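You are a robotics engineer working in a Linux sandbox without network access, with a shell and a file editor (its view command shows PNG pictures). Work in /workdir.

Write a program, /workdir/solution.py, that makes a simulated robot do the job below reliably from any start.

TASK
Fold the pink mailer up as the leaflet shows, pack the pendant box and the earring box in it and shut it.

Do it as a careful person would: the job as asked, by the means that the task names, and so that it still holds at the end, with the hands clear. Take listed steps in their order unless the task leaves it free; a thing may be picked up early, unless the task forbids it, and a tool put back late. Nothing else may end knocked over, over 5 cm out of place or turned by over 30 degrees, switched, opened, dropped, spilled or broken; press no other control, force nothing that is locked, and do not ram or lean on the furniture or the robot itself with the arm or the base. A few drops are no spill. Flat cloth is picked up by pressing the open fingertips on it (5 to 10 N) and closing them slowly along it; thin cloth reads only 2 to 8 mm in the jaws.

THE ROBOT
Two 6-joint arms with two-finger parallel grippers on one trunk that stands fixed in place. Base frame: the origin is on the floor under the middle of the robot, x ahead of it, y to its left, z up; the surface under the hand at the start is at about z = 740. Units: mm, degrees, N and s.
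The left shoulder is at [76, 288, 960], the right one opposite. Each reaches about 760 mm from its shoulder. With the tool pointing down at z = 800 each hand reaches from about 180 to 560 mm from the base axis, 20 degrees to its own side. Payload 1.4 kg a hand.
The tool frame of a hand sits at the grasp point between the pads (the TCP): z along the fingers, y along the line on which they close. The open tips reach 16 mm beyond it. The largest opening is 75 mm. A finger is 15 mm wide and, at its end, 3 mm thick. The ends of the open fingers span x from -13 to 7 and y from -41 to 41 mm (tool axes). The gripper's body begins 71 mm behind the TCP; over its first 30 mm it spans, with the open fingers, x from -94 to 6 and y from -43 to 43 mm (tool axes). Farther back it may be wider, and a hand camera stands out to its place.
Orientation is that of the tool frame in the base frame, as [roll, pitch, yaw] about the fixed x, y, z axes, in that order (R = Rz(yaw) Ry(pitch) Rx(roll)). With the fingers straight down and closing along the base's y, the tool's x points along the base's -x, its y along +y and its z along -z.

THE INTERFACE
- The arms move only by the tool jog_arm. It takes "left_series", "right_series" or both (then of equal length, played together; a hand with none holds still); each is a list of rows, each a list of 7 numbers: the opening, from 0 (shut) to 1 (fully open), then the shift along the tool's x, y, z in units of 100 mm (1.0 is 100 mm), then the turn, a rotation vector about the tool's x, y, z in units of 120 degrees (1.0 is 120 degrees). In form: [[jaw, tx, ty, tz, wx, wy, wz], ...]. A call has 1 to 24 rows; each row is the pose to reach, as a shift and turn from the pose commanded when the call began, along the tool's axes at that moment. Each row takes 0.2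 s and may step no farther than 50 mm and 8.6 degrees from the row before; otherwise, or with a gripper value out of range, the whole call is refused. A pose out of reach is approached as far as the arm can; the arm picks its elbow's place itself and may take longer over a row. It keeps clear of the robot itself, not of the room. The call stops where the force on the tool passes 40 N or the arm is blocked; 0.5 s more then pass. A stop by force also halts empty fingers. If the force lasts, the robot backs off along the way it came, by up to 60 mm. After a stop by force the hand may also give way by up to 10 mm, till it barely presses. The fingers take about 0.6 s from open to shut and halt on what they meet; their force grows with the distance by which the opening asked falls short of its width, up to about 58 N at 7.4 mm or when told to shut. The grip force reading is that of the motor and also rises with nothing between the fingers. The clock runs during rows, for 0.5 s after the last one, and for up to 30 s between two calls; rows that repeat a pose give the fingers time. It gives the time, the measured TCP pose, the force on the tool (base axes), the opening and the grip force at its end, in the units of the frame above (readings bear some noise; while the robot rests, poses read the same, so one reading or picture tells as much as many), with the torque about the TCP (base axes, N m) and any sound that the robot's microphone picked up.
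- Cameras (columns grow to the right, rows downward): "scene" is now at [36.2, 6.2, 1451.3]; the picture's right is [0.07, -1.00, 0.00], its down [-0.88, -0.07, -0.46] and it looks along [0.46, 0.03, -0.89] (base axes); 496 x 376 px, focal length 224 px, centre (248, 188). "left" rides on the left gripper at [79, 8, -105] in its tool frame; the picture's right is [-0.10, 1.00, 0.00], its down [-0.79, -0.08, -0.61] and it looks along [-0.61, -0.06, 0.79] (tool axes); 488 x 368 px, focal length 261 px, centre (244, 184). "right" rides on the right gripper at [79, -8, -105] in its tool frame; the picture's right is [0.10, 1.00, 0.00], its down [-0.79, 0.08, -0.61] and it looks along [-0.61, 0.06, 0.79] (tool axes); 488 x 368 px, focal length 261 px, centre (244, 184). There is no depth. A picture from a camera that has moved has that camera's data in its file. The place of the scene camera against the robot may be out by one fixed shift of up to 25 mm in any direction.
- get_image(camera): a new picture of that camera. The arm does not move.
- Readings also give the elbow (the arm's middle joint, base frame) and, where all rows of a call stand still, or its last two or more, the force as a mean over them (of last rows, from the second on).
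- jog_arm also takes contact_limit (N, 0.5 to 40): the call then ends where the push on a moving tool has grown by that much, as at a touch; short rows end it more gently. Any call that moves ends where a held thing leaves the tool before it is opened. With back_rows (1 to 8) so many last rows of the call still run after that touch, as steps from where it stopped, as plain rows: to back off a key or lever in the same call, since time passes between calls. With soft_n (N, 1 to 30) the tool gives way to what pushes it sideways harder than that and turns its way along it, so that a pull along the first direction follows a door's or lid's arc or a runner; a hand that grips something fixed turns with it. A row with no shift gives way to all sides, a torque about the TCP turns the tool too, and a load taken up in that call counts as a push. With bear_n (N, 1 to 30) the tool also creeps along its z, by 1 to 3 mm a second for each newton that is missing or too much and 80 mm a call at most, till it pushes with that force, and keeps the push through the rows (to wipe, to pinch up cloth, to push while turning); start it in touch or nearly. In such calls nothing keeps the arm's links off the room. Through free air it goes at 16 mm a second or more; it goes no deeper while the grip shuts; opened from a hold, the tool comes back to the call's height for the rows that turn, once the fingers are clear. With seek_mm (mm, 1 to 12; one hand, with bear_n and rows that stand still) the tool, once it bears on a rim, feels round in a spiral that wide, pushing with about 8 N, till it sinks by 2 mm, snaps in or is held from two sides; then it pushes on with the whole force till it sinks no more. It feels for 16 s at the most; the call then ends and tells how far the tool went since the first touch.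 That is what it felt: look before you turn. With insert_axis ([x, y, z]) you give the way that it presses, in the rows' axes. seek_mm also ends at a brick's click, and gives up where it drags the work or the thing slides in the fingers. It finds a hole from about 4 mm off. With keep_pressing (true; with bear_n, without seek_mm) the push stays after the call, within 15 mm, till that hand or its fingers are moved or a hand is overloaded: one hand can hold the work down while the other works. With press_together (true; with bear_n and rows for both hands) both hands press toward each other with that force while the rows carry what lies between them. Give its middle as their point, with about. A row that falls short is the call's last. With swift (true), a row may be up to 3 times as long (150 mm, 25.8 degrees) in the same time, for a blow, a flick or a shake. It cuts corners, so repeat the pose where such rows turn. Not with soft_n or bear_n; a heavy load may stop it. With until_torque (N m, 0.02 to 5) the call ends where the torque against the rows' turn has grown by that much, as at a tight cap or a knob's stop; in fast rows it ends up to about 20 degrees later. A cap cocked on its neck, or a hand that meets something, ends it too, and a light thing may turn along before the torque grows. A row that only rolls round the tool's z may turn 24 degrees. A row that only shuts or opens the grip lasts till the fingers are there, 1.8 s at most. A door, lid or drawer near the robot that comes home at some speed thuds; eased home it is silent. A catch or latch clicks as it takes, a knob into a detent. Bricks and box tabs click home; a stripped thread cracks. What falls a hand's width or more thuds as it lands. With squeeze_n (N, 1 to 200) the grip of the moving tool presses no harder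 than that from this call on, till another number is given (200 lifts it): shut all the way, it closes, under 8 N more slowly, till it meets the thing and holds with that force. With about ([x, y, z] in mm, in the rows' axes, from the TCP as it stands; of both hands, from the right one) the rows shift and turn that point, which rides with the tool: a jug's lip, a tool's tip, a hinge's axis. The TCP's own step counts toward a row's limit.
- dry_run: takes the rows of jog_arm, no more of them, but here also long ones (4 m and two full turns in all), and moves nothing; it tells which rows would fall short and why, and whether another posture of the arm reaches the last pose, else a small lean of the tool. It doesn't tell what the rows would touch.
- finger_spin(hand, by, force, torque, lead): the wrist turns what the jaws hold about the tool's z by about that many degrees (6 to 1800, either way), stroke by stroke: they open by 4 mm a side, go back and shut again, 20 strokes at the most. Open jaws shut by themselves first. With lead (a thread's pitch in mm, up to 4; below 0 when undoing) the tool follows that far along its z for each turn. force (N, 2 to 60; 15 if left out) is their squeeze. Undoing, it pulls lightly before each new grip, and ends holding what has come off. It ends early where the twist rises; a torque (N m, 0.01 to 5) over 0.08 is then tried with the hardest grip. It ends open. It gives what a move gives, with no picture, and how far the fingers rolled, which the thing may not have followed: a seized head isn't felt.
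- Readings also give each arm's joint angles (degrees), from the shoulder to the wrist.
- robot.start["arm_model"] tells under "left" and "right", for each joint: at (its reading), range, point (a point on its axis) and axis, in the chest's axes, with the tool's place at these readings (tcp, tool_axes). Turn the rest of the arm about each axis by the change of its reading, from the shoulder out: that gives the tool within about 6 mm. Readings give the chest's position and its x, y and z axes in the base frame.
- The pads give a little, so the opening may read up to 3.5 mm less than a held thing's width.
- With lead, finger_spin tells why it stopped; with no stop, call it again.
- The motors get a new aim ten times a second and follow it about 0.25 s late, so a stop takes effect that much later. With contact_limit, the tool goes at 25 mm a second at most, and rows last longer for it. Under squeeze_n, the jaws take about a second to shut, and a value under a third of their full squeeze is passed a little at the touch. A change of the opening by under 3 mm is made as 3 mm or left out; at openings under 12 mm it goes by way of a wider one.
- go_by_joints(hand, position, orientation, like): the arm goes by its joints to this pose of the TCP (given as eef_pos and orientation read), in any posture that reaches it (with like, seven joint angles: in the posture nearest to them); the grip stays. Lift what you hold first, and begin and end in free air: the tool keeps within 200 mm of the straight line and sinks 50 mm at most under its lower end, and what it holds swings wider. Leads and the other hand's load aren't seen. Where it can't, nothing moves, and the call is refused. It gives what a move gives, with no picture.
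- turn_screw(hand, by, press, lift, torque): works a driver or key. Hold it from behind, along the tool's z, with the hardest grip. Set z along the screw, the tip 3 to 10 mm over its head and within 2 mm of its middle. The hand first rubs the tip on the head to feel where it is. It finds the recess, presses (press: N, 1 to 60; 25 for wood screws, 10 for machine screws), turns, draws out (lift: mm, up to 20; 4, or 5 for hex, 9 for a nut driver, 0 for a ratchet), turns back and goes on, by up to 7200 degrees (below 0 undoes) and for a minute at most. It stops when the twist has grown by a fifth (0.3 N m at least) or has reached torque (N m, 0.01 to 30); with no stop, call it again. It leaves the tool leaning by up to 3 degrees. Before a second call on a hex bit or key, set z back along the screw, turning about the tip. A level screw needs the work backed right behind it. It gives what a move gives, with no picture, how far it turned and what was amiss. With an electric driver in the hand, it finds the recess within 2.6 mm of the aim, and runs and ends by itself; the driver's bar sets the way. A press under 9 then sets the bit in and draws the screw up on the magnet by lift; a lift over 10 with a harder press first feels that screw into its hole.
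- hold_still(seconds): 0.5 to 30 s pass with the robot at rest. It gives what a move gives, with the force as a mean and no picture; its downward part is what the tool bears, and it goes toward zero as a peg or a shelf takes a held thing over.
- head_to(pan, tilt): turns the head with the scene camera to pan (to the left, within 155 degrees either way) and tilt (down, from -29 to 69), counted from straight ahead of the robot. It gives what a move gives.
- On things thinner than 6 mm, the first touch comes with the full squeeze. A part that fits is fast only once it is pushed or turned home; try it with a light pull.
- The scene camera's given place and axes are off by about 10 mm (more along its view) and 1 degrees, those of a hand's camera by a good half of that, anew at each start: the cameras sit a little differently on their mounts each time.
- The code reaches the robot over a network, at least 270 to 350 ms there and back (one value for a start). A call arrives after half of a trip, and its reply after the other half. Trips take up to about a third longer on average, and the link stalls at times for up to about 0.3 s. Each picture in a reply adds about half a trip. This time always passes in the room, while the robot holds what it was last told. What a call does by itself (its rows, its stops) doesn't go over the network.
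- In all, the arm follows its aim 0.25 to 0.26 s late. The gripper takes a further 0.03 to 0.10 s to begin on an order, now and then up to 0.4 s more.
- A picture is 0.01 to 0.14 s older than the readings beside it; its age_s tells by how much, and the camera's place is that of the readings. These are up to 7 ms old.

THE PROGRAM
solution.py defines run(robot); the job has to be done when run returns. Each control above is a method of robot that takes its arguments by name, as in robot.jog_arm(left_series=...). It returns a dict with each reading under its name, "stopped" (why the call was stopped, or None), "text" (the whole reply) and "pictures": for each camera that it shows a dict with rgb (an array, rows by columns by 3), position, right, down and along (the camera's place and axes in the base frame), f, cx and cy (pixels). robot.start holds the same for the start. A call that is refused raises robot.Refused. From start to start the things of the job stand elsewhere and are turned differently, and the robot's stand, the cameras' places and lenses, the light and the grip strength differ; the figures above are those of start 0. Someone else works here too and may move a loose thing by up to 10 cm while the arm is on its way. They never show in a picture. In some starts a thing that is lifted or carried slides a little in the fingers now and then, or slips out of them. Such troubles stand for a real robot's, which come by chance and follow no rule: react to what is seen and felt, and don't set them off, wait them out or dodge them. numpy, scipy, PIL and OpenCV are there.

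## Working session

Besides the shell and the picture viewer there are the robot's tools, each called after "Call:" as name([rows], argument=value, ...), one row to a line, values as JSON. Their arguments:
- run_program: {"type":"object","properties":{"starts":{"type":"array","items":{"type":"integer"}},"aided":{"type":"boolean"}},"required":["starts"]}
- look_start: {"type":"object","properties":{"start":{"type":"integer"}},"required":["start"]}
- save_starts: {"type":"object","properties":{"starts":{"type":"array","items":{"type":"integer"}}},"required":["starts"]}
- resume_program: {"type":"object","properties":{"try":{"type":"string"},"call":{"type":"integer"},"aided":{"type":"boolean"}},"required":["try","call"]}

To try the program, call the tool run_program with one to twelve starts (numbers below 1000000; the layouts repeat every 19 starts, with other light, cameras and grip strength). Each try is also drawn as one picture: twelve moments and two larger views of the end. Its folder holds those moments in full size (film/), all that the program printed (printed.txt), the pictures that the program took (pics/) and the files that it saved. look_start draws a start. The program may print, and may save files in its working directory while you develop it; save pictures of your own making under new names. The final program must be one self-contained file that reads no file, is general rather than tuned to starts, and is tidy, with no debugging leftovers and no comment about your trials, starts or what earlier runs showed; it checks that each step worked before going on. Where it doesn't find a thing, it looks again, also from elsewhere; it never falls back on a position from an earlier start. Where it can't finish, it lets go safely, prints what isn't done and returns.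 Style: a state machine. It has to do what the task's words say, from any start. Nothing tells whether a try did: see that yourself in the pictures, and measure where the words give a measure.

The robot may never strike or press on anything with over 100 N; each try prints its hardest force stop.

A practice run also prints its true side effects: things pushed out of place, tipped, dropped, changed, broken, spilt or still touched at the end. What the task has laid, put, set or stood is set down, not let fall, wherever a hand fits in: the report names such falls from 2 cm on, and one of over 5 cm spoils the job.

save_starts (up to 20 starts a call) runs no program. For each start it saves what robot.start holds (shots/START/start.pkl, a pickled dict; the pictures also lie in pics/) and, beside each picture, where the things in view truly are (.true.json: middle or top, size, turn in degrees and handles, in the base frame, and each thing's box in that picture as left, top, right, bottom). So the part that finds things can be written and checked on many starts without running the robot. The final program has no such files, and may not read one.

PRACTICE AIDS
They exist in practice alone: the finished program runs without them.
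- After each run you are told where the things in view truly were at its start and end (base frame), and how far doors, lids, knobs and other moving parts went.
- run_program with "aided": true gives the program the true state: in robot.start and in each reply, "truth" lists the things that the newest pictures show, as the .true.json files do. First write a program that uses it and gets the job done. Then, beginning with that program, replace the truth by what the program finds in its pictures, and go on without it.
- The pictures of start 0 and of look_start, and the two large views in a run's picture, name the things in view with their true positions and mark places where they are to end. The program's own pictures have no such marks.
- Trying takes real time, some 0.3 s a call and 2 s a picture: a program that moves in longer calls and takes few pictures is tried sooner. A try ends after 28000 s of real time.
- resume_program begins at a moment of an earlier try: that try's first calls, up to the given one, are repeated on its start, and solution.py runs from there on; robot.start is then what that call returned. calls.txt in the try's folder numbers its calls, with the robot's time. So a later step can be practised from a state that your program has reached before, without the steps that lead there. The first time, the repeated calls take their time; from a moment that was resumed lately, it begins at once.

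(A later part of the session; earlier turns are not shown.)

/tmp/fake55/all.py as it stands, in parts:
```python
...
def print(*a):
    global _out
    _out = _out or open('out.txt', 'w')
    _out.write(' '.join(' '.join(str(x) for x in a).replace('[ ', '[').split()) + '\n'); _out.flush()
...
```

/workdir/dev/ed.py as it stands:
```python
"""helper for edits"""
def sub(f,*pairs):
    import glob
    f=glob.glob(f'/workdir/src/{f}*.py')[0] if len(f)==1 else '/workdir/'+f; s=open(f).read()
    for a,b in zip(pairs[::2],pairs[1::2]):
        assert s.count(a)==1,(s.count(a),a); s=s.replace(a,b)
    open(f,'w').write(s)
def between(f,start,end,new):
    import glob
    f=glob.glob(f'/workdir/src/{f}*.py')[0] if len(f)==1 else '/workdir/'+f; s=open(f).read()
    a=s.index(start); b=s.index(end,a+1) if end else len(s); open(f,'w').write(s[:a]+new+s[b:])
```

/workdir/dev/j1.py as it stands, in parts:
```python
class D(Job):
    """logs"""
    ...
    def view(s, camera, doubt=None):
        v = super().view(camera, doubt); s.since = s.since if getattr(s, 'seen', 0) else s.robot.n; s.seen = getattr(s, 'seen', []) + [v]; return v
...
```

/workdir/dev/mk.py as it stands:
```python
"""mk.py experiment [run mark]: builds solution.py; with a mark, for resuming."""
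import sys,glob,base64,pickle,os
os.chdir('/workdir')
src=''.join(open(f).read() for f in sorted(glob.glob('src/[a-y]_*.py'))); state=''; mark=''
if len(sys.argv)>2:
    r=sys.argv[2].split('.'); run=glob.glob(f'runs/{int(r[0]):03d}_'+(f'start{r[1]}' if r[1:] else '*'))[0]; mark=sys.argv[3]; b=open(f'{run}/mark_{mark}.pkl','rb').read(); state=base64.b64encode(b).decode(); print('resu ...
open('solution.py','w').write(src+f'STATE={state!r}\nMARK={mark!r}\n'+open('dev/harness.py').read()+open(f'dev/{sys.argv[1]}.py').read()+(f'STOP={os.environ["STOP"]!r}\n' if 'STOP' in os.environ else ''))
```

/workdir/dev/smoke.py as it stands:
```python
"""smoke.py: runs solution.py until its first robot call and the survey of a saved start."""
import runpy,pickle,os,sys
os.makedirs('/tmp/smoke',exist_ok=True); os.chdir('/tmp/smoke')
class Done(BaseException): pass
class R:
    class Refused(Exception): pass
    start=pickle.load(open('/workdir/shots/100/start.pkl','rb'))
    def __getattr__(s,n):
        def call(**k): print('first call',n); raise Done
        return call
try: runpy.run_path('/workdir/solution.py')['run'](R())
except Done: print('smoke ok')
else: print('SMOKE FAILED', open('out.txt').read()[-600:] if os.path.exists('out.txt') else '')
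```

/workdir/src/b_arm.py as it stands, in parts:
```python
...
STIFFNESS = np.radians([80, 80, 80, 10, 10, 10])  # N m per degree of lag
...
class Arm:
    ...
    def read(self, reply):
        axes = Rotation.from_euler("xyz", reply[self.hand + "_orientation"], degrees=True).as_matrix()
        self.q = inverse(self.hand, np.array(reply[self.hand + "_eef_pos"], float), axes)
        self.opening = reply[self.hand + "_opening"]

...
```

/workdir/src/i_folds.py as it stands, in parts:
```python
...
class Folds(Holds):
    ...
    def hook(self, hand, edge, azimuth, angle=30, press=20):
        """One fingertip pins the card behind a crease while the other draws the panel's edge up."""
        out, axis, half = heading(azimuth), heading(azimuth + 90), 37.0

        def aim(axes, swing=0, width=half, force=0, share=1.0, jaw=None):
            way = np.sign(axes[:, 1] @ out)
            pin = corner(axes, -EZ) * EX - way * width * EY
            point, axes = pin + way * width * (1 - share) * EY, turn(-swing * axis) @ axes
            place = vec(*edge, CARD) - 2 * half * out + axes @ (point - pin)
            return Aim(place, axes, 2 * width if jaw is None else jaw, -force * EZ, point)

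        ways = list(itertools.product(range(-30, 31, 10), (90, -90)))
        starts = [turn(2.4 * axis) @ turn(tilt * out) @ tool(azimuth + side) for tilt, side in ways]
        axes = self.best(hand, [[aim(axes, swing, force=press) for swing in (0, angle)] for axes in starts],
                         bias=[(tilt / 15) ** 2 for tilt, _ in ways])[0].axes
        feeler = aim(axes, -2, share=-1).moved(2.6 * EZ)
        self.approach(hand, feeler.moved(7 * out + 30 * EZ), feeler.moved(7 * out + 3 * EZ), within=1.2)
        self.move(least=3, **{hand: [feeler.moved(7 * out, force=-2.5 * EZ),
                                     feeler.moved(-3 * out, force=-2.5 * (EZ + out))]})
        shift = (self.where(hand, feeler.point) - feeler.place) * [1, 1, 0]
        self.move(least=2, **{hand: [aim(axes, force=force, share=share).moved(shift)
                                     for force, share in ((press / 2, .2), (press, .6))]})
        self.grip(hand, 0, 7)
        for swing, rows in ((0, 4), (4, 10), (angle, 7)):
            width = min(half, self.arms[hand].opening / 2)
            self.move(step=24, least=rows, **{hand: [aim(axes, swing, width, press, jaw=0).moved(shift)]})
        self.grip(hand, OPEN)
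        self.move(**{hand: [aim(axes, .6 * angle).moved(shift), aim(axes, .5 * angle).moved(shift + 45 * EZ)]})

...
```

Call:
run_program(starts=[202,60,204,201], aided=true)

```text
start 202: the program ran to its end; ended at 561 s after 207 calls; force stops 0; side effects: mailer is still touched; picture: runs/139_start202/film.png
truly, at the start (base frame, mm): pink mailer middle [290.0, 248.0, 741.0], turned -66.0 degrees; pendant box middle [371.0, -163.0, 757.0], turned -172.0 degrees; pink mailer inside top [293.0, 249.0, 743.0], turned -66.0 degrees; earring box middle [357.0, -59.0, 757.0], turned -172.0 degrees; pink mailer back wall middle [368.0, 282.0, 741.0], turned to -0.0 degrees (shut 90.0, open 0.0); pink mailer front wall middle [212.0, 213.0, 741.0], turned to 0.0 degrees (shut 90.0, open 0.0); pink mailer right outer wall middle [338.0, 138.0, 741.0], turned to -0.0 degrees (shut 90.0, open 0.0); pink mailer right back ear middle [410.0, 182.0, 741.0], turned to 0.0 degrees (shut 90.0, open 0.0); pink mailer left outer wall middle [242.0, 358.0, 741.0], turned to -0.0 degrees (shut 90.0, open 0.0); pink mailer left back ear middle [323.0, 381.0, 741.0], turned to 0.0 degrees (shut 90.0, open 0.0); pink mailer right front ear middle [256.0, 114.0, 741.0], turned to -0.0 degrees (shut 90.0, open 0.0); pink mailer right wall top middle [352.0, 106.0, 741.0], turned to 0.0 degrees (shut 90.0, open 0.0); pink mailer lid middle [445.0, 315.0, 741.0], turned to -0.0 degrees (shut 90.0, open 0.0); pink mailer left wall top middle [228.0, 390.0, 741.0], turned to 0.0 degrees (shut 90.0, open 0.0); pink mailer right lid wing middle [485.0, 224.0, 741.0], turned to 0.0 degrees (shut 90.0, open 0.0); pink mailer right inner wall middle [365.0,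 74.0, 741.0], turned to 0.0 degrees (shut 90.0, open 0.0)
truly, at the end (base frame, mm): pink mailer middle [368.0, 252.0, 741.0], turned -92.0 degrees; pendant box middle [371.0, -163.0, 757.0], turned -172.0 degrees; pink mailer inside top [372.0, 252.0, 743.0], turned -92.0 degrees; earring box middle [357.0, -59.0, 757.0], turned -172.0 degrees; pink mailer left outer wall middle [372.0, 372.0, 742.0], turned to 0.8 degrees (shut 90.0, open 0.0); pink mailer back wall middle [437.0, 250.0, 770.0], turned to 62.7 degrees (shut 90.0, open 0.0); pink mailer front wall middle [292.0, 255.0, 763.0], turned to 43.0 degrees (shut 90.0, open 0.0); pink mailer left back ear middle [440.0, 359.0, 768.0], turned to -0.8 degrees (shut 90.0, open 0.0); pink mailer left front ear middle [296.0, 363.0, 762.0], turned to -0.5 degrees (shut 90.0, open 0.0); pink mailer left wall top middle [373.0, 407.0, 742.0], turned to 0.0 degrees (shut 90.0, open 0.0); pink mailer lid middle [475.0, 249.0, 844.0], turned to 0.8 degrees (shut 90.0, open 0.0); pink mailer left lid wing middle [471.0, 348.0, 848.0], turned to 18.9 degrees (shut 90.0, open 0.0); pink mailer left inner wall middle [374.0, 441.0, 743.0], turned to -0.0 degrees (shut 90.0, open 0.0); pink mailer right outer wall middle [365.0, 132.0, 742.0], turned to 0.0 degrees (shut 90.0, open 0.0); pink mailer right front ear middle [295.0, 147.0, 768.0], turned to 20.9 degrees (shut 90.0, open 0.0); pink mailer right back ear middle [433.0, 141.0, 768.0], turned to -0.8 degrees (shut 90.0, open 0.0)
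truly, parts that move: pink mailer back wall turns from 90 (shut) to 0 (open) degrees: -0 at the start, -0.1 to 138.9 on the way, 62.7 at the end; pink mailer front wall turns from 90 (shut) to 0 (open) degrees: 0 at the start, 0 to 82.3 on the way, 43 at the end; pink mailer right outer wall turns from 90 (shut) to 0 (open) degrees: -0 at the start, -0.7 to 1.4 on the way, 0 at the end; pink mailer right back ear turns from 90 (shut) to 0 (open) degrees: 0 at the start, -4.3 to 0.4 on the way, -0.8 at the end; pink mailer left outer wall turns from 90 (shut) to 0 (open) degrees: -0 at the start, -0 to 2.4 on the way, 0.8 at the end; pink mailer left back ear turns from 90 (shut) to 0 (open) degrees: 0 at the start, -4.2 to 0.2 on the way, -0.8 at the end; pink mailer right front ear turns from 90 (shut) to 0 (open) degrees: -0 at the start, -0 to 43.7 on the way, 20.9 at the end; pink mailer right wall top turns from 90 (shut) to 0 (open) degrees: 0 at the start, -0.7 to 0.2 on the way, 0 at the end

start 60: the program ran to its end; ended at 550 s after 213 calls; force stops 1, the hardest at 40 N; side effects: mailer is still touched; picture: runs/139_start60/film.png
truly, at the start (base frame, mm): pink mailer middle [364.0, 71.0, 741.0], turned -100.0 degrees; pendant box middle [474.0, -262.0, 757.0], turned -111.0 degrees; pink mailer inside top [368.0, 70.0, 743.0], turned -100.0 degrees; earring box middle [376.0, -224.0, 757.0], turned -111.0 degrees; pink mailer front wall middle [280.0, 85.0, 741.0], turned to 0.0 degrees (shut 90.0, open 0.0); pink mailer right front ear middle [262.0, -22.0, 741.0], turned to -0.0 degrees (shut 90.0, open 0.0); pink mailer left front ear middle [300.0, 192.0, 741.0], turned to -0.0 degrees (shut 90.0, open 0.0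); pink mailer right outer wall middle [343.0, -48.0, 741.0], turned to -0.0 degrees (shut 90.0, open 0.0); pink mailer left outer wall middle [384.0, 189.0, 741.0], turned to -0.0 degrees (shut 90.0, open 0.0); pink mailer right wall top middle [337.0, -82.0, 741.0], turned to 0.0 degrees (shut 90.0, open 0.0); pink mailer back wall middle [448.0, 56.0, 741.0], turned to -0.0 degrees (shut 90.0, open 0.0); pink mailer left wall top middle [390.0, 223.0, 741.0], turned to 0.0 degrees (shut 90.0, open 0.0); pink mailer right inner wall middle [331.0, -116.0, 741.0], turned to 0.0 degrees (shut 90.0, open 0.0); pink mailer right back ear middle [428.0, -51.0, 741.0], turned to 0.0 degrees (shut 90.0, open 0.0); pink mailer left back ear middle [465.0, 163.0, 741.0], turned to 0.0 degrees (shut 90.0, open 0.0); pink mailer left inner wall middle [396.0, 257.0, 741.0], turned to 0.0 degrees (shut 90.0, open 0.0)
truly, at the end (base frame, mm): pink mailer middle [383.0, 195.0, 741.0], turned -93.0 degrees; pendant box middle [474.0, -262.0, 757.0], turned -111.0 degrees; pink mailer inside top [387.0, 194.0, 743.0], turned -93.0 degrees; earring box middle [376.0, -224.0, 757.0], turned -111.0 degrees; pink mailer left outer wall middle [390.0, 315.0, 742.0], turned to 0.8 degrees (shut 90.0, open 0.0); pink mailer front wall middle [308.0, 199.0, 764.0], turned to 45.0 degrees (shut 90.0, open 0.0); pink mailer back wall middle [452.0, 191.0, 770.0], turned to 63.2 degrees (shut 90.0, open 0.0); pink mailer left front ear middle [314.0, 307.0, 763.0], turned to 0.2 degrees (shut 90.0, open 0.0); pink mailer left back ear middle [457.0, 300.0, 768.0], turned to -0.7 degrees (shut 90.0, open 0.0); pink mailer left wall top middle [392.0, 349.0, 742.0], turned to 0.0 degrees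 (shut 90.0, open 0.0); pink mailer lid middle [489.0, 189.0, 845.0], turned to 0.5 degrees (shut 90.0, open 0.0); pink mailer left lid wing middle [487.0, 288.0, 848.0], turned to 19.2 degrees (shut 90.0, open 0.0); pink mailer left inner wall middle [393.0, 384.0, 743.0], turned to -0.0 degrees (shut 90.0, open 0.0); pink mailer right front ear middle [309.0, 91.0, 769.0], turned to 20.8 degrees (shut 90.0, open 0.0); pink mailer right outer wall middle [377.0, 75.0, 742.0], turned to 0.0 degrees (shut 90.0, open 0.0); pink mailer right back ear middle [445.0, 83.0, 768.0], turned to -0.7 degrees (shut 90.0, open 0.0)
truly, parts that move: pink mailer front wall turns from 90 (shut) to 0 (open) degrees: 0 at the start, 0 to 89.5 on the way, 45 at the end; pink mailer right front ear turns from 90 (shut) to 0 (open) degrees: -0 at the start, -0 to 41.7 on the way, 20.8 at the end; pink mailer left front ear turns from 90 (shut) to 0 (open) degrees: -0 at the start, -0 to 0.2 on the way, 0.2 at the end; pink mailer right outer wall turns from 90 (shut) to 0 (open) degrees: -0 at the start, -0.8 to 2 on the way, 0 at the end; pink mailer left outer wall turns from 90 (shut) to 0 (open) degrees: -0 at the start, -0 to 0.8 on the way, 0.8 at the end; pink mailer right wall top turns from 90 (shut) to 0 (open) degrees: 0 at the start, -0.7 to 0 on the way, -0.1 at the end; pink mailer back wall turns from 90 (shut) to 0 (open) degrees: -0 at the start, -0.1 to 138.9 on the way, 63.2 at the end; pink mailer left wall top turns from 90 (shut) to 0 (open) degrees: 0 at the start, 0 to 0 on the way, 0 at the end

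start 204: the program ran to its end; ended at 626 s after 238 calls; force stops 0; side effects: mailer is still touched; picture: runs/139_start204/film.png
truly, at the start (base frame, mm): pink mailer middle [287.0, 137.0, 741.0], turned -75.0 degrees; pendant box middle [486.0, -256.0, 757.0], turned -97.0 degrees; pink mailer inside top [291.0, 138.0, 743.0], turned -75.0 degrees; earring box middle [382.0, -243.0, 757.0], turned -97.0 degrees; pink mailer back wall middle [370.0, 160.0, 741.0], turned to -0.0 degrees (shut 90.0, open 0.0); pink mailer lid middle [451.0, 182.0, 741.0], turned to -0.0 degrees (shut 90.0, open 0.0); pink mailer left back ear middle [340.0, 264.0, 741.0], turned to 0.0 degrees (shut 90.0, open 0.0); pink mailer right back ear middle [396.0, 54.0, 741.0], turned to 0.0 degrees (shut 90.0, open 0.0); pink mailer left lid wing middle [425.0, 278.0, 741.0], turned to 0.0 degrees (shut 90.0, open 0.0); pink mailer left outer wall middle [256.0, 253.0, 741.0], turned to -0.0 degrees (shut 90.0, open 0.0); pink mailer right lid wing middle [477.0, 85.0, 741.0], turned to 0.0 degrees (shut 90.0, open 0.0); pink mailer right outer wall middle [318.0, 22.0, 741.0], turned to -0.0 degrees (shut 90.0, open 0.0); pink mailer front wall middle [205.0, 115.0, 741.0], turned to 0.0 degrees (shut 90.0, open 0.0); pink mailer left wall top middle [247.0, 287.0, 741.0], turned to 0.0 degrees (shut 90.0, open 0.0); pink mailer tuck flap middle [528.0, 202.0, 741.0], turned to -0.0 degrees (shut 90.0, open 0.0); pink mailer right wall top middle [327.0, -12.0, 741.0], turned to 0.0 degrees (shut 90.0, open 0.0)
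truly, at the end (base frame, mm): pink mailer middle [392.0, 191.0, 741.0], turned -91.0 degrees; pendant box middle [486.0, -256.0, 757.0], turned -97.0 degrees; pink mailer inside top [396.0, 191.0, 743.0], turned -91.0 degrees; earring box middle [382.0, -243.0, 757.0], turned -97.0 degrees; pink mailer left outer wall middle [394.0, 311.0, 742.0], turned to 0.8 degrees (shut 90.0, open 0.0); pink mailer front wall middle [316.0, 193.0, 763.0], turned to 44.9 degrees (shut 90.0, open 0.0); pink mailer back wall middle [462.0, 190.0, 769.0], turned to 59.7 degrees (shut 90.0, open 0.0); pink mailer left front ear middle [319.0, 301.0, 763.0], turned to 0.3 degrees (shut 90.0, open 0.0); pink mailer left back ear middle [464.0, 299.0, 767.0], turned to -0.7 degrees (shut 90.0, open 0.0); pink mailer left wall top middle [395.0, 346.0, 742.0], turned to -0.0 degrees (shut 90.0, open 0.0); pink mailer left inner wall middle [395.0, 381.0, 743.0], turned to -0.0 degrees (shut 90.0, open 0.0); pink mailer lid middle [505.0, 190.0, 841.0], turned to -0.2 degrees (shut 90.0, open 0.0); pink mailer left lid wing middle [499.0, 288.0, 846.0], turned to 21.3 degrees (shut 90.0, open 0.0); pink mailer right front ear middle [322.0, 85.0, 769.0], turned to 21.6 degrees (shut 90.0, open 0.0); pink mailer right outer wall middle [391.0, 71.0, 742.0], turned to 0.0 degrees (shut 90.0, open 0.0); pink mailer right back ear middle [460.0, 82.0, 767.0], turned to -0.7 degrees (shut 90.0, open 0.0)
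truly, parts that move: pink mailer back wall turns from 90 (shut) to 0 (open) degrees: -0 at the start, -0.1 to 138.9 on the way, 59.7 at the end; pink mailer lid turns from 90 (shut) to 0 (open) degrees: -0 at the start, -0.7 to 7.6 on the way, -0.2 at the end; pink mailer left back ear turns from 90 (shut) to 0 (open) degrees: 0 at the start, -4.4 to 0.2 on the way, -0.7 at the end; pink mailer right back ear turns from 90 (shut) to 0 (open) degrees: 0 at the start, -4.4 to 0.1 on the way, -0.7 at the end; pink mailer left lid wing turns from 90 (shut) to 0 (open) degrees: 0 at the start, 0 to 42 on the way, 21.3 at the end; pink mailer left outer wall turns from 90 (shut) to 0 (open) degrees: -0 at the start, -0 to 0.8 on the way, 0.8 at the end; pink mailer right lid wing turns from 90 (shut) to 0 (open) degrees: 0 at the start, 0 to 0 on the way, 0 at the end; pink mailer right outer wall turns from 90 (shut) to 0 (open) degrees: -0 at the start, -0.9 to 0.5 on the way, 0 at the end

start 201: the program ran to its end; ended at 493 s after 189 calls; force stops 0; side effects: mailer is still touched; picture: runs/139_start201/film.png
truly, at the start (base frame, mm): pink mailer middle [300.0, 146.0, 741.0], turned -86.0 degrees; pendant box middle [386.0, -269.0, 757.0], turned 70.0 degrees; pink mailer inside top [304.0, 146.0, 743.0], turned -86.0 degrees; earring box middle [485.0, -305.0, 757.0], turned 70.0 degrees; pink mailer front wall middle [215.0, 139.0, 741.0], turned to 0.0 degrees (shut 90.0, open 0.0); pink mailer right front ear middle [225.0, 31.0, 741.0], turned to -0.0 degrees (shut 90.0, open 0.0); pink mailer right outer wall middle [310.0, 26.0, 741.0], turned to -0.0 degrees (shut 90.0, open 0.0); pink mailer right wall top middle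 [312.0, -9.0, 741.0], turned to 0.0 degrees (shut 90.0, open 0.0); pink mailer left front ear middle [208.0, 248.0, 741.0], turned to -0.0 degrees (shut 90.0, open 0.0); pink mailer back wall middle [386.0, 152.0, 741.0], turned to -0.0 degrees (shut 90.0, open 0.0); pink mailer right inner wall middle [315.0, -43.0, 741.0], turned to 0.0 degrees (shut 90.0, open 0.0); pink mailer right back ear middle [393.0, 44.0, 741.0], turned to 0.0 degrees (shut 90.0, open 0.0); pink mailer left outer wall middle [291.0, 265.0, 741.0], turned to -0.0 degrees (shut 90.0, open 0.0); pink mailer left wall top middle [288.0, 300.0, 741.0], turned to 0.0 degrees (shut 90.0, open 0.0); pink mailer left back ear middle [376.0, 261.0, 741.0], turned to 0.0 degrees (shut 90.0, open 0.0); order board middle [433.0, -286.0, 744.0], turned 70.0 degrees
truly, at the end (base frame, mm): pink mailer middle [376.0, 203.0, 741.0], turned -91.0 degrees; pendant box middle [386.0, -269.0, 757.0], turned 70.0 degrees; pink mailer inside top [380.0, 203.0, 743.0], turned -91.0 degrees; earring box middle [485.0, -305.0, 757.0], turned 70.0 degrees; pink mailer left outer wall middle [377.0, 323.0, 742.0], turned to 0.8 degrees (shut 90.0, open 0.0); pink mailer front wall middle [300.0, 204.0, 763.0], turned to 44.2 degrees (shut 90.0, open 0.0); pink mailer back wall middle [446.0, 203.0, 769.0], turned to 60.5 degrees (shut 90.0, open 0.0); pink mailer left front ear middle [302.0, 313.0, 763.0], turned to 0.1 degrees (shut 90.0, open 0.0); pink mailer left back ear middle [446.0, 311.0, 767.0], turned to -0.9 degrees (shut 90.0, open 0.0); pink mailer left wall top middle [378.0, 358.0, 742.0], turned to -0.1 degrees (shut 90.0, open 0.0); pink mailer left inner wall middle [378.0, 392.0, 743.0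], turned to -0.0 degrees (shut 90.0, open 0.0); pink mailer lid middle [487.0, 202.0, 842.0], turned to 0.1 degrees (shut 90.0, open 0.0); pink mailer left lid wing middle [481.0, 301.0, 846.0], turned to 20.1 degrees (shut 90.0, open 0.0); pink mailer right front ear middle [306.0, 97.0, 769.0], turned to 20.7 degrees (shut 90.0, open 0.0); pink mailer right outer wall middle [375.0, 83.0, 742.0], turned to 0.0 degrees (shut 90.0, open 0.0); pink mailer right back ear middle [444.0, 94.0, 768.0], turned to -0.9 degrees (shut 90.0, open 0.0)
truly, parts that move: pink mailer front wall turns from 90 (shut) to 0 (open) degrees: 0 at the start, 0 to 88.1 on the way, 44.2 at the end; pink mailer right front ear turns from 90 (shut) to 0 (open) degrees: -0 at the start, -0 to 41.9 on the way, 20.7 at the end; pink mailer right outer wall turns from 90 (shut) to 0 (open) degrees: -0 at the start, -0.7 to 0.1 on the way, 0 at the end; pink mailer right wall top turns from 90 (shut) to 0 (open) degrees: 0 at the start, -0.7 to 0 on the way, -0 at the end; pink mailer left front ear turns from 90 (shut) to 0 (open) degrees: -0 at the start, -0 to 0.2 on the way, 0.1 at the end; pink mailer back wall turns from 90 (shut) to 0 (open) degrees: -0 at the start, -0.1 to 138.5 on the way, 60.5 at the end; pink mailer right inner wall turns from 90 (shut) to 0 (open) degrees: 0 at the start, 0 to 0.8 on the way, -0 at the end; pink mailer right back ear turns from 90 (shut) to 0 (open) degrees: 0 at the start, -3.8 to 0 on the way, -0.9 at the end
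```

```bash
cd /workdir; for s in 202 60 204 201; do echo "== $s"; grep -A9 "^[0-9]* hook" runs/139_start$s/out.txt | grep "hook\|TEXT\|look\|grip\|left q" | cut -c1-150 | tr '\n' '|'; echo; grep "Could\|TEXT" runs/139_start$s/out.txt | cut -c1-130; done
```

```text
== 202
3 hook the left lid wing [call 90 t 266 cpu 29]|hookF 19 74.0|grip l 72.5|hookF 19 72.5|hookF 19 72.5|hookF 20 56.2|look 0.000/26 0.000/38 at [310. 235. 1.] off [-0.9 1.8 -0.4] lw=8|grip l 2.9|7 hook the right front ear [call 165 t 461 cpu 41]|hookF 20 73.8|grip l 72.2|hookF 20 72.2|hookF 18 71.8|hookF 18 61.9|look 0.000/73 0.000/82 at [359. 248. 0.] off [-2.1 1.2 0. ] bw=65 lw=23 rfe=16|grip r 2.5|
== 60
3 hook the left lid wing [call 91 t 260 cpu 27]|hookF 22 73.9|grip l 72.6|hookF 22 72.6|hookF 19 72.6|TEXT 102 stopped in row 6 (left hand): the force on the tool passed its limit a []|left q [ 9. 63. 0. 58. 62. 108. 11.] from [3. 62. 63. 56. 93. 5.] to [13. 73. 56. 58. 112. 19.] at [502.0, 275.4, 769.2] F [4.6, -1.2, 1.6] rows 7|!! ['hook', 'move', 'move', 'jog']|Could not hook the left lid wing: an arm stopped: stopped in row 6 (left hand): the force on the tool passed its limit at 40 N (the readings are from |7 hook the right front ear [call 171 t 457 cpu 40]|hookF 20 73.9|grip l 72.6|hookF 19 72.3|hookF 19 72.3|hookF 17 62.1|look 0.000/69 0.000/96 at [378. 194. -3.] off [0.1 -1.3 -0.1] bw=64 lw=22 rfe=16|grip r 2.6|
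TEXT 102 stopped in row 6 (left hand): the force on the tool passed its limit a []
Could not hook the left lid wing: an arm stopped: stopped in row 6 (left hand): the force on the tool passed its limit at 40 N (th
== 204
3 hook the left lid wing [call 90 t 274 cpu 28]|hookF 19 74.0|grip l 71.0|hookF 20 71.0|hookF 19 70.8|hookF 19 62.5|look 0.000/40 0.000/30 at [300. 148. 0.] off [-0.7 0.6 -0.3] lw=14|grip l 2.7|7 hook the right front ear [call 169 t 466 cpu 40]|hookF 21 73.6|grip l 72.1|hookF 18 72.1|hookF 19 71.8|hookF 16 45.3|look 0.000/49 0.000/35 at [392. 198. -2.] off [-0.4 1.7 -0.3] bw=62 lw=22 rfe=4|8 hook the right front ear [call 186 t 504 cpu 41]|hookF 19 74.8|grip l 73.6|hookF 17 73.6|hookF 18 73.3|hookF 16 55.8|look 0.000/48 0.000/42 at [399. 215. -6.] off [-1.1 2.6 -0.1] bw=60 lw=22 rfe=16|look 0.000/77 at [380. 191. 0.] off [-0.9 1.6 -0.2] bw=60 lw=22 rfe=16|
== 201
2 hook the left lid wing [call 76 t 224 cpu 26]|hookF 24 73.7|grip l 67.8|hookF 23 67.8|hookF 23 67.5|hookF 22 60.3|look 0.000/85 0.000/105 at [310. 134. 4.] off [0.7 -1.5 0.4] lw=14|grip l 2.9|6 hook the right front ear [call 152 t 406 cpu 38]|hookF 22 74.6|grip l 73.5|hookF 20 73.5|hookF 21 73.3|hookF 15 58.5|look 0.000/72 0.000/67 at [387. 194. -1.] off [1. -2.3 0.4] bw=62 lw=22 rfe=16|grip r 2.4|
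```

```bash
cd /workdir && cat dev/j1.py > dev/x1.py && cat >> dev/x1.py <<'E'
_jog = D.jog
def jog(s, series, **o):
    names = [f.name for f in traceback.extract_stack()]
    if 'hook' in names and len(series.get('left', [])) == 7 and 'approach' not in names:
        for row in series['left']:
            _jog(s, {'left': [row]}, **o); r = s.robot.last; a = s.arms['left']
            print('   F', r['left_ft_force'], 'T', r['left_ft_torque'], 'open', a.opening, 'q', a.q, 'lag', a.command - a.q, 'want', a.push / STIFFNESS)
        s.view('scene'); s.view('left'); raise SystemError('stop')
    _jog(s, series, **o)
D.jog = jog
E
python3 dev/mk.py x1 139.60 3
```

```text
resume 139_start60 call 91
```

Call:
resume_program(try="139_start60", call=91, aided=true)

```text
start 60: the program ran to its end; ended at 292 s after 19 calls; force stops 0; side effects: mailer lid is still touched; mailer left dust is still touched; picture: runs/140_start60/film.png
truly, at the start (base frame, mm): pink mailer middle [364.0, 71.0, 741.0], turned -100.0 degrees; pendant box middle [474.0, -262.0, 757.0], turned -111.0 degrees; pink mailer inside top [368.0, 70.0, 743.0], turned -100.0 degrees; earring box middle [376.0, -224.0, 757.0], turned -111.0 degrees; pink mailer front wall middle [280.0, 85.0, 741.0], turned to 0.0 degrees (shut 90.0, open 0.0); pink mailer right front ear middle [262.0, -22.0, 741.0], turned to -0.0 degrees (shut 90.0, open 0.0); pink mailer left front ear middle [300.0, 192.0, 741.0], turned to -0.0 degrees (shut 90.0, open 0.0); pink mailer right outer wall middle [343.0, -48.0, 741.0], turned to -0.0 degrees (shut 90.0, open 0.0); pink mailer left outer wall middle [384.0, 189.0, 741.0], turned to -0.0 degrees (shut 90.0, open 0.0); pink mailer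 right wall top middle [337.0, -82.0, 741.0], turned to 0.0 degrees (shut 90.0, open 0.0); pink mailer back wall middle [448.0, 56.0, 741.0], turned to -0.0 degrees (shut 90.0, open 0.0); pink mailer left wall top middle [390.0, 223.0, 741.0], turned to 0.0 degrees (shut 90.0, open 0.0); pink mailer right inner wall middle [331.0, -116.0, 741.0], turned to 0.0 degrees (shut 90.0, open 0.0); pink mailer right back ear middle [428.0, -51.0, 741.0], turned to 0.0 degrees (shut 90.0, open 0.0); pink mailer left back ear middle [465.0, 163.0, 741.0], turned to 0.0 degrees (shut 90.0, open 0.0); pink mailer left inner wall middle [396.0, 257.0, 741.0], turned to 0.0 degrees (shut 90.0, open 0.0)
truly, at the end (base frame, mm): pink mailer middle [320.0, 192.0, 742.0], turned -92.0 degrees; pendant box middle [474.0, -262.0, 757.0], turned -111.0 degrees; pink mailer inside top [324.0, 192.0, 743.0], turned -92.0 degrees; earring box middle [376.0, -224.0, 757.0], turned -111.0 degrees; pink mailer left lid wing middle [493.0, 282.0, 756.0], turned to 38.2 degrees (shut 90.0, open 0.0); pink mailer lid middle [490.0, 187.0, 741.0], turned to 0.0 degrees (shut 90.0, open 0.0); pink mailer left back ear middle [408.0, 298.0, 742.0], turned to 0.2 degrees (shut 90.0, open 0.0); pink mailer tuck flap middle [570.0, 184.0, 742.0], turned to 0.2 degrees (shut 90.0, open 0.0); pink mailer back wall middle [406.0, 190.0, 742.0], turned to -0.1 degrees (shut 90.0, open 0.0); pink mailer left outer wall middle [324.0, 312.0, 741.0], turned to 0.0 degrees (shut 90.0, open 0.0); pink mailer right lid wing middle [487.0, 87.0, 742.0], turned to 0.1 degrees (shut 90.0, open 0.0); pink mailer left wall top middle [325.0, 347.0, 742.0], turned to 0.0 degrees (shut 90.0, open 0.0); pink mailer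 left inner wall middle [326.0, 381.0, 742.0], turned to -0.0 degrees (shut 90.0, open 0.0); pink mailer right back ear middle [401.0, 81.0, 742.0], turned to 0.5 degrees (shut 90.0, open 0.0); pink mailer left front ear middle [240.0, 304.0, 742.0], turned to 0.0 degrees (shut 90.0, open 0.0); mailer leaflet middle [774.0, 236.0, 873.0], turned -72.0 degrees
truly, parts that move: pink mailer front wall turns from 90 (shut) to 0 (open) degrees: 0 at the start, 0 to 0 on the way, 0 at the end; pink mailer right front ear turns from 90 (shut) to 0 (open) degrees: -0 at the start, -0 to -0 on the way, 0 at the end; pink mailer left front ear turns from 90 (shut) to 0 (open) degrees: -0 at the start, -0 to -0 on the way, 0 at the end; pink mailer right outer wall turns from 90 (shut) to 0 (open) degrees: -0 at the start, -0 to 0.1 on the way, 0.1 at the end; pink mailer left outer wall turns from 90 (shut) to 0 (open) degrees: -0 at the start, -0 to -0 on the way, 0 at the end; pink mailer right wall top turns from 90 (shut) to 0 (open) degrees: 0 at the start, 0 to 0 on the way, 0 at the end; pink mailer back wall turns from 90 (shut) to 0 (open) degrees: -0 at the start, -0.1 to -0 on the way, -0.1 at the end; pink mailer left wall top turns from 90 (shut) to 0 (open) degrees: 0 at the start, 0 to 0 on the way, 0 at the end
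```

```bash
cd /workdir && cut -c1-230 runs/140_start60/out.txt
```

```text
3 hook the left lid wing [call 91 t 260 cpu 1]
hookF 22 73.9
grip l 68.2
hookF 21 68.2
hookF 20 67.8
F [2.6, 1.4, 21.3] T [-0.86, 0.05, -0.04] open 67.8 q [4.6 61.1 63.4 55.9 96.8 6.7] lag [0.5 6.2 2.7 -5.1 1.9 1.1] want [0. 6.1 2.6 -6.9 -5.2 2.3]
F [-2.1, 1.4, 21.4] T [-0.78, 0.03, -0.02] open 67.5 q [ 6. 62. 61.6 57.7 100.3 8.2] lag [0.6 6.1 3.7 -6.4 0.6 1.4] want [0. 6.1 2.6 -6.9 -5.2 2.3]
F [-3.6, 1.7, 21.1] T [-0.77, -0.03, -0.05] open 67.2 q [ 7.3 62.3 61.1 58.3 103.5 9.7] lag [0.7 6.4 3.1 -6.2 -0.3 1.8] want [0. 6.1 2.6 -6.9 -5.2 2.3]
F [-2.5, 1.8, 21.6] T [-0.71, -0.04, 0.05] open 66.6 q [ 8.8 62.8 60.1 59.5 107.3 11.4] lag [0.5 6.6 2.7 -6.2 -1.8 2. ] want [0. 6.1 2.6 -6.9 -5.2 2.3]
F [-2.9, 2.8, 21.5] T [-0.63, -0.06, 0.02] open 65.9 q [10.2 64. 58.3 61.2 110.7 13.1] lag [0.5 6.5 2.8 -6.6 -3. 2.3] want [0. 6.1 2.6 -6.9 -5.2 2.3]
F [-2.3, 1.2, 22.0] T [-0.57, -0.01, 0.05] open 65.3 q [11.6 65.4 56.1 63.4 114.1 14.8] lag [0.5 6.4 3. -7.2 -4.3 2.5] want [0. 6.1 2.6 -6.9 -5.2 2.3]
F [-2.5, 2.3, 21.2] T [-0.53, -0.02, 0.01] open 64.6 q [12.9 66.8 54. 65.4 117.3 16.5] lag [0.5 6.5 2.7 -7.3 -5.4 2.9] want [0. 6.1 2.6 -6.9 -5.2 2.3]
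STOPPED
END cpu 0 wall 15 calls 110
```

```bash
cd /workdir && python3 - <<'E'
exec(open('/workdir/dev/ed.py').read())
sub('i', '((0, 4), (4, 10), (angle, 7))', '((0, 4), (4, 10), *((swing, 2) for swing in np.linspace(4, angle, 5)[1:]))')
E
grep -n "np.linspace(4, angle" src/i_folds.py | awk '{print length($0)}'; STOP='lift the back' python3 dev/mk.py j1 139.60 3
```

```text
105
resume 139_start60 call 91
```

Call:
resume_program(try="139_start60", call=91, aided=true)

```text
start 60: the program ran to its end; ended at 299 s after 20 calls; force stops 0; side effects: none; picture: runs/141_start60/film.png
truly, at the start (base frame, mm): pink mailer middle [364.0, 71.0, 741.0], turned -100.0 degrees; pendant box middle [474.0, -262.0, 757.0], turned -111.0 degrees; pink mailer inside top [368.0, 70.0, 743.0], turned -100.0 degrees; earring box middle [376.0, -224.0, 757.0], turned -111.0 degrees; pink mailer front wall middle [280.0, 85.0, 741.0], turned to 0.0 degrees (shut 90.0, open 0.0); pink mailer right front ear middle [262.0, -22.0, 741.0], turned to -0.0 degrees (shut 90.0, open 0.0); pink mailer left front ear middle [300.0, 192.0, 741.0], turned to -0.0 degrees (shut 90.0, open 0.0); pink mailer right outer wall middle [343.0, -48.0, 741.0], turned to -0.0 degrees (shut 90.0, open 0.0); pink mailer left outer wall middle [384.0, 189.0, 741.0], turned to -0.0 degrees (shut 90.0, open 0.0); pink mailer right wall top middle [337.0, -82.0, 741.0], turned to 0.0 degrees (shut 90.0, open 0.0); pink mailer back wall middle [448.0, 56.0, 741.0], turned to -0.0 degrees (shut 90.0, open 0.0); pink mailer left wall top middle [390.0, 223.0, 741.0], turned to 0.0 degrees (shut 90.0, open 0.0); pink mailer right inner wall middle [331.0, -116.0, 741.0], turned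 to 0.0 degrees (shut 90.0, open 0.0); pink mailer right back ear middle [428.0, -51.0, 741.0], turned to 0.0 degrees (shut 90.0, open 0.0); pink mailer left back ear middle [465.0, 163.0, 741.0], turned to 0.0 degrees (shut 90.0, open 0.0); pink mailer left inner wall middle [396.0, 257.0, 741.0], turned to 0.0 degrees (shut 90.0, open 0.0)
truly, at the end (base frame, mm): pink mailer middle [319.0, 191.0, 742.0], turned -92.0 degrees; pendant box middle [474.0, -262.0, 757.0], turned -111.0 degrees; pink mailer inside top [323.0, 191.0, 743.0], turned -92.0 degrees; earring box middle [376.0, -224.0, 757.0], turned -111.0 degrees; pink mailer back wall middle [404.0, 189.0, 742.0], turned to -0.0 degrees (shut 90.0, open 0.0); pink mailer right back ear middle [399.0, 80.0, 742.0], turned to 0.5 degrees (shut 90.0, open 0.0); pink mailer right lid wing middle [485.0, 86.0, 742.0], turned to 0.1 degrees (shut 90.0, open 0.0); pink mailer lid middle [488.0, 186.0, 742.0], turned to 0.0 degrees (shut 90.0, open 0.0); pink mailer right outer wall middle [315.0, 71.0, 742.0], turned to 0.0 degrees (shut 90.0, open 0.0); pink mailer right wall top middle [314.0, 37.0, 742.0], turned to -0.0 degrees (shut 90.0, open 0.0); pink mailer left back ear middle [406.0, 297.0, 742.0], turned to 0.2 degrees (shut 90.0, open 0.0); pink mailer right inner wall middle [313.0, 2.0, 742.0], turned to -0.0 degrees (shut 90.0, open 0.0); pink mailer left lid wing middle [491.0, 285.0, 747.0], turned to 12.9 degrees (shut 90.0, open 0.0); pink mailer tuck flap middle [568.0, 183.0, 742.0], turned to 0.3 degrees (shut 90.0, open 0.0); pink mailer front wall middle [234.0, 194.0, 742.0], turned to 0.0 degrees (shut 90.0, open 0.0); pink mailer right front ear middle [231.0, 85.0, 742.0], turned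 to 0.1 degrees (shut 90.0, open 0.0)
truly, parts that move: pink mailer front wall turns from 90 (shut) to 0 (open) degrees: 0 at the start, 0 to 0 on the way, 0 at the end; pink mailer right front ear turns from 90 (shut) to 0 (open) degrees: -0 at the start, -0 to 0.1 on the way, 0.1 at the end; pink mailer left front ear turns from 90 (shut) to 0 (open) degrees: -0 at the start, -0 to -0 on the way, 0 at the end; pink mailer right outer wall turns from 90 (shut) to 0 (open) degrees: -0 at the start, -0 to -0 on the way, 0 at the end; pink mailer left outer wall turns from 90 (shut) to 0 (open) degrees: -0 at the start, -0 to 0.1 on the way, 0 at the end; pink mailer right wall top turns from 90 (shut) to 0 (open) degrees: 0 at the start, 0 to 0 on the way, -0 at the end; pink mailer back wall turns from 90 (shut) to 0 (open) degrees: -0 at the start, -0.1 to -0 on the way, -0 at the end; pink mailer left wall top turns from 90 (shut) to 0 (open) degrees: 0 at the start, 0 to 0 on the way, 0 at the end
```

```bash
cd /workdir && cut -c1-200 runs/141_start60/out.txt
```

```text
3 hook the left lid wing [call 91 t 260 cpu 1]
hookF 22 73.9
grip l 58.2
hookF 22 58.2
hookF 20 57.9
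hookF 22 57.9
hookF 21 57.3
hookF 21 57.0
hookF 21 56.3
look 0.000/23 0.000/37 at [313. 192. -2.] off [0.3 -0.3 -0.2] lw=13
4 lift the back wall [call 111 t 299 cpu 2]
STOPPED
END cpu 2 wall 19 calls 111
```

```bash
cd /workdir && sed -i "/hookF/d" dev/j1.py && python3 dev/mk.py j1 && python3 dev/smoke.py && cp -r src old/src_142
```

```text
first call jog_arm
smoke ok
```

Call:
run_program(starts=[72,73,74,75,76,77,78,79,80,81,82,202], aided=true)

```text
start 72: the program ran to its end; ended at 1539 s after 628 calls; force stops 0; side effects: none; picture: runs/142_start72/film.png
truly, at the start (base frame, mm): pink mailer middle [313.0, 165.0, 741.0], turned -103.0 degrees; pendant box middle [444.0, -218.0, 757.0], turned -135.0 degrees; pink mailer inside top [316.0, 164.0, 743.0], turned -103.0 degrees; earring box middle [369.0, -144.0, 757.0], turned -135.0 degrees; pink mailer back wall middle [396.0, 145.0, 741.0], turned to -0.0 degrees (shut 90.0, open 0.0); pink mailer left back ear middle [420.0, 251.0, 741.0], turned to 0.0 degrees (shut 90.0, open 0.0); pink mailer left outer wall middle [341.0, 281.0, 741.0], turned to -0.0 degrees (shut 90.0, open 0.0); pink mailer front wall middle [230.0, 184.0, 741.0], turned to 0.0 degrees (shut 90.0, open 0.0); pink mailer lid middle [477.0, 125.0, 741.0], turned to -0.0 degrees (shut 90.0, open 0.0); pink mailer left wall top middle [349.0, 315.0, 741.0], turned to 0.0 degrees (shut 90.0, open 0.0); pink mailer right back ear middle [369.0, 39.0, 741.0], turned to 0.0 degrees (shut 90.0, open 0.0); pink mailer right outer wall middle [285.0, 48.0, 741.0], turned to -0.0 degrees (shut 90.0, open 0.0); pink mailer left front ear middle [256.0, 290.0, 741.0], turned to -0.0 degrees (shut 90.0,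 open 0.0); pink mailer left lid wing middle [501.0, 223.0, 741.0], turned to 0.0 degrees (shut 90.0, open 0.0); pink mailer left inner wall middle [357.0, 349.0, 741.0], turned to 0.0 degrees (shut 90.0, open 0.0); pink mailer right front ear middle [205.0, 78.0, 741.0], turned to -0.0 degrees (shut 90.0, open 0.0)
truly, at the end (base frame, mm): pink mailer left wall top middle [424.0, 201.0, 805.0], turned to 82.5 degrees (shut 90.0, open 0.0); pink mailer left outer wall middle [424.0, 205.0, 773.0], turned to 89.6 degrees (shut 90.0, open 0.0); pink mailer left inner wall middle [424.0, 198.0, 774.0], turned to 96.8 degrees (shut 90.0, open 0.0); pink mailer left lid wing middle [425.0, 191.0, 779.0], turned to 96.4 degrees (shut 90.0, open 0.0); order board middle [408.0, -182.0, 744.0], turned -135.0 degrees; pink mailer lid middle [424.0, 116.0, 802.0], turned to 91.3 degrees (shut 90.0, open 0.0); pink mailer front wall middle [370.0, 116.0, 773.0], turned to 89.4 degrees (shut 90.0, open 0.0); pink mailer tuck flap middle [373.0, 116.0, 772.0], turned to 88.2 degrees (shut 90.0, open 0.0); pink mailer back wall middle [477.0, 116.0, 773.0], turned to 91.0 degrees (shut 90.0, open 0.0); pink mailer right wall top middle [424.0, 31.0, 805.0], turned to 85.0 degrees (shut 90.0, open 0.0); pink mailer right inner wall middle [424.0, 35.0, 774.0], turned to 94.3 degrees (shut 90.0, open 0.0); pink mailer right outer wall middle [424.0, 28.0, 773.0], turned to 89.6 degrees (shut 90.0, open 0.0)
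truly, parts that move: pink mailer back wall turns from 90 (shut) to 0 (open) degrees: -0 at the start, -0.2 to 162.5 on the way, 91 at the end; pink mailer left back ear turns from 90 (shut) to 0 (open) degrees: 0 at the start, -78.5 to 170.1 on the way, 89.5 at the end; pink mailer left outer wall turns from 90 (shut) to 0 (open) degrees: -0 at the start, -0 to 90.4 on the way, 89.6 at the end; pink mailer front wall turns from 90 (shut) to 0 (open) degrees: 0 at the start, 0 to 89.8 on the way, 89.4 at the end; pink mailer lid turns from 90 (shut) to 0 (open) degrees: -0 at the start, -13.1 to 91.5 on the way, 91.3 at the end; pink mailer left wall top turns from 90 (shut) to 0 (open) degrees: 0 at the start, 0 to 99.1 on the way, 82.5 at the end; pink mailer right back ear turns from 90 (shut) to 0 (open) degrees: 0 at the start, -78.5 to 156.7 on the way, 89.5 at the end; pink mailer right outer wall turns from 90 (shut) to 0 (open) degrees: -0 at the start, -0.7 to 90.4 on the way, 89.6 at the end

start 73: the program ran to its end; ended at 1502 s after 616 calls; force stops 0; side effects: none; picture: runs/142_start73/film.png
truly, at the start (base frame, mm): pink mailer middle [289.0, 53.0, 741.0], turned -71.0 degrees; pendant box middle [388.0, -245.0, 757.0], turned 135.0 degrees; pink mailer inside top [293.0, 55.0, 743.0], turned -71.0 degrees; earring box middle [462.0, -171.0, 757.0], turned 135.0 degrees; pink mailer back wall middle [370.0, 81.0, 741.0], turned to -0.0 degrees (shut 90.0, open 0.0); order board middle [423.0, -210.0, 744.0], turned 135.0 degrees; pink mailer right inner wall middle [351.0, -125.0, 741.0], turned to 0.0 degrees (shut 90.0, open 0.0); pink mailer left back ear middle [333.0, 184.0, 741.0], turned to 0.0 degrees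 (shut 90.0, open 0.0); pink mailer left outer wall middle [250.0, 167.0, 741.0], turned to -0.0 degrees (shut 90.0, open 0.0); pink mailer front wall middle [209.0, 25.0, 741.0], turned to 0.0 degrees (shut 90.0, open 0.0); pink mailer right back ear middle [405.0, -22.0, 741.0], turned to 0.0 degrees (shut 90.0, open 0.0); pink mailer right wall top middle [340.0, -93.0, 741.0], turned to 0.0 degrees (shut 90.0, open 0.0); pink mailer lid middle [450.0, 109.0, 741.0], turned to -0.0 degrees (shut 90.0, open 0.0); pink mailer right outer wall middle [329.0, -60.0, 741.0], turned to -0.0 degrees (shut 90.0, open 0.0); pink mailer left wall top middle [239.0, 200.0, 741.0], turned to 0.0 degrees (shut 90.0, open 0.0); pink mailer left front ear middle [174.0, 128.0, 741.0], turned to -0.0 degrees (shut 90.0, open 0.0)
truly, at the end (base frame, mm): pink mailer left wall top middle [419.0, 207.0, 805.0], turned to 83.8 degrees (shut 90.0, open 0.0); pink mailer left outer wall middle [419.0, 211.0, 773.0], turned to 89.6 degrees (shut 90.0, open 0.0); pink mailer left inner wall middle [419.0, 204.0, 774.0], turned to 95.5 degrees (shut 90.0, open 0.0); pink mailer left lid wing middle [421.0, 198.0, 779.0], turned to 94.0 degrees (shut 90.0, open 0.0); order board middle [423.0, -210.0, 744.0], turned 135.0 degrees; pink mailer lid middle [422.0, 122.0, 802.0], turned to 91.2 degrees (shut 90.0, open 0.0); pink mailer front wall middle [367.0, 121.0, 773.0], turned to 89.3 degrees (shut 90.0, open 0.0); pink mailer tuck flap middle [370.0, 121.0, 772.0], turned to 88.4 degrees (shut 90.0, open 0.0); pink mailer back wall middle [475.0, 123.0, 773.0], turned to 91.0 degrees (shut 90.0, open 0.0); pink mailer right wall top middle [423.0, 37.0, 805.0], turned to 89.2 degrees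 (shut 90.0, open 0.0); pink mailer right inner wall middle [423.0, 41.0, 774.0], turned to 90.2 degrees (shut 90.0, open 0.0); pink mailer right outer wall middle [423.0, 34.0, 773.0], turned to 89.6 degrees (shut 90.0, open 0.0)
truly, parts that move: pink mailer back wall turns from 90 (shut) to 0 (open) degrees: -0 at the start, -0.1 to 162.5 on the way, 91 at the end; pink mailer right inner wall turns from 90 (shut) to 0 (open) degrees: 0 at the start, 0 to 111.7 on the way, 90.2 at the end; pink mailer left back ear turns from 90 (shut) to 0 (open) degrees: 0 at the start, -78.5 to 168.3 on the way, 89.5 at the end; pink mailer left outer wall turns from 90 (shut) to 0 (open) degrees: -0 at the start, -0 to 90.4 on the way, 89.6 at the end; pink mailer front wall turns from 90 (shut) to 0 (open) degrees: 0 at the start, 0 to 89.8 on the way, 89.3 at the end; pink mailer right back ear turns from 90 (shut) to 0 (open) degrees: 0 at the start, -78.5 to 154.9 on the way, 89.5 at the end; pink mailer right wall top turns from 90 (shut) to 0 (open) degrees: 0 at the start, -0.7 to 98.4 on the way, 89.2 at the end; pink mailer lid turns from 90 (shut) to 0 (open) degrees: -0 at the start, -13.7 to 91.4 on the way, 91.2 at the end

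start 74: the program ran to its end; ended at 1446 s after 599 calls; force stops 0; side effects: none; picture: runs/142_start74/film.png
truly, at the start (base frame, mm): pink mailer middle [356.0, 166.0, 741.0], turned -114.0 degrees; pendant box middle [406.0, -163.0, 757.0], turned -72.0 degrees; pink mailer inside top [360.0, 165.0, 743.0], turned -114.0 degrees; earring box middle [306.0, -195.0, 757.0], turned -72.0 degrees; pink mailer back wall middle [434.0, 131.0, 741.0], turned to -0.0 degrees (shut 90.0, open 0.0); pink mailer front wall middle [278.0, 201.0, 741.0], turned to 0.0 degrees (shut 90.0, open 0.0); pink mailer right outer wall middle [306.0, 57.0, 741.0], turned to -0.0 degrees (shut 90.0, open 0.0); pink mailer left outer wall middle [405.0, 275.0, 741.0], turned to -0.0 degrees (shut 90.0, open 0.0); pink mailer right back ear middle [388.0, 32.0, 741.0], turned to 0.0 degrees (shut 90.0, open 0.0); pink mailer right front ear middle [234.0, 102.0, 741.0], turned to -0.0 degrees (shut 90.0, open 0.0); pink mailer left back ear middle [477.0, 230.0, 741.0], turned to 0.0 degrees (shut 90.0, open 0.0); pink mailer left front ear middle [324.0, 300.0, 741.0], turned to -0.0 degrees (shut 90.0, open 0.0); pink mailer right wall top middle [292.0, 25.0, 741.0], turned to 0.0 degrees (shut 90.0, open 0.0); pink mailer left wall top middle [420.0, 307.0, 741.0], turned to 0.0 degrees (shut 90.0, open 0.0); pink mailer lid middle [510.0, 96.0, 741.0], turned to -0.0 degrees (shut 90.0, open 0.0); pink mailer right inner wall middle [278.0, -6.0, 741.0], turned to 0.0 degrees (shut 90.0, open 0.0)
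truly, at the end (base frame, mm): pink mailer middle [414.0, 128.0, 741.0], turned -88.0 degrees; pink mailer left wall top middle [411.0, 213.0, 805.0], turned to 83.4 degrees (shut 90.0, open 0.0); pink mailer left front ear middle [380.0, 211.0, 772.0], turned to 89.5 degrees (shut 90.0, open 0.0); pink mailer left outer wall middle [410.0, 216.0, 773.0], turned to 89.6 degrees (shut 90.0, open 0.0); pink mailer left inner wall middle [411.0, 209.0, 774.0], turned to 95.9 degrees (shut 90.0, open 0.0); pink mailer left lid wing middle [412.0, 202.0, 779.0], turned to 95.8 degrees (shut 90.0, open 0.0); order board middle [358.0, -178.0, 744.0], turned -72.0 degrees; pink mailer lid middle [415.0, 128.0, 802.0], turned to 91.4 degrees (shut 90.0, open 0.0); pink mailer front wall middle [360.0, 125.0, 773.0], turned to 89.4 degrees (shut 90.0, open 0.0); pink mailer tuck flap middle [363.0, 126.0, 772.0], turned to 88.2 degrees (shut 90.0, open 0.0); pink mailer back wall middle [468.0, 130.0, 773.0], turned to 91.0 degrees (shut 90.0, open 0.0); pink mailer right wall top middle [418.0, 43.0, 805.0], turned to 85.2 degrees (shut 90.0, open 0.0); pink mailer right inner wall middle [418.0, 46.0, 774.0], turned to 94.1 degrees (shut 90.0, open 0.0); pink mailer right outer wall middle [418.0, 39.0, 773.0], turned to 89.6 degrees (shut 90.0, open 0.0)
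truly, parts that move: pink mailer back wall turns from 90 (shut) to 0 (open) degrees: -0 at the start, -0.1 to 162.7 on the way, 91 at the end; pink mailer front wall turns from 90 (shut) to 0 (open) degrees: 0 at the start, 0 to 89.7 on the way, 89.4 at the end; pink mailer right outer wall turns from 90 (shut) to 0 (open) degrees: -0 at the start, -0.4 to 90.4 on the way, 89.6 at the end; pink mailer left outer wall turns from 90 (shut) to 0 (open) degrees: -0 at the start, -0 to 90.4 on the way, 89.6 at the end; pink mailer right back ear turns from 90 (shut) to 0 (open) degrees: 0 at the start, -78.6 to 154.4 on the way, 89.5 at the end; pink mailer right front ear turns from 90 (shut) to 0 (open) degrees: -0 at the start, -0 to 164.7 on the way, 89.5 at the end; pink mailer left back ear turns from 90 (shut) to 0 (open) degrees: 0 at the start, -78.6 to 171.3 on the way, 89.5 at the end; pink mailer left front ear turns from 90 (shut) to 0 (open) degrees: -0 at the start, -1.5 to 164.2 on the way, 89.5 at the end

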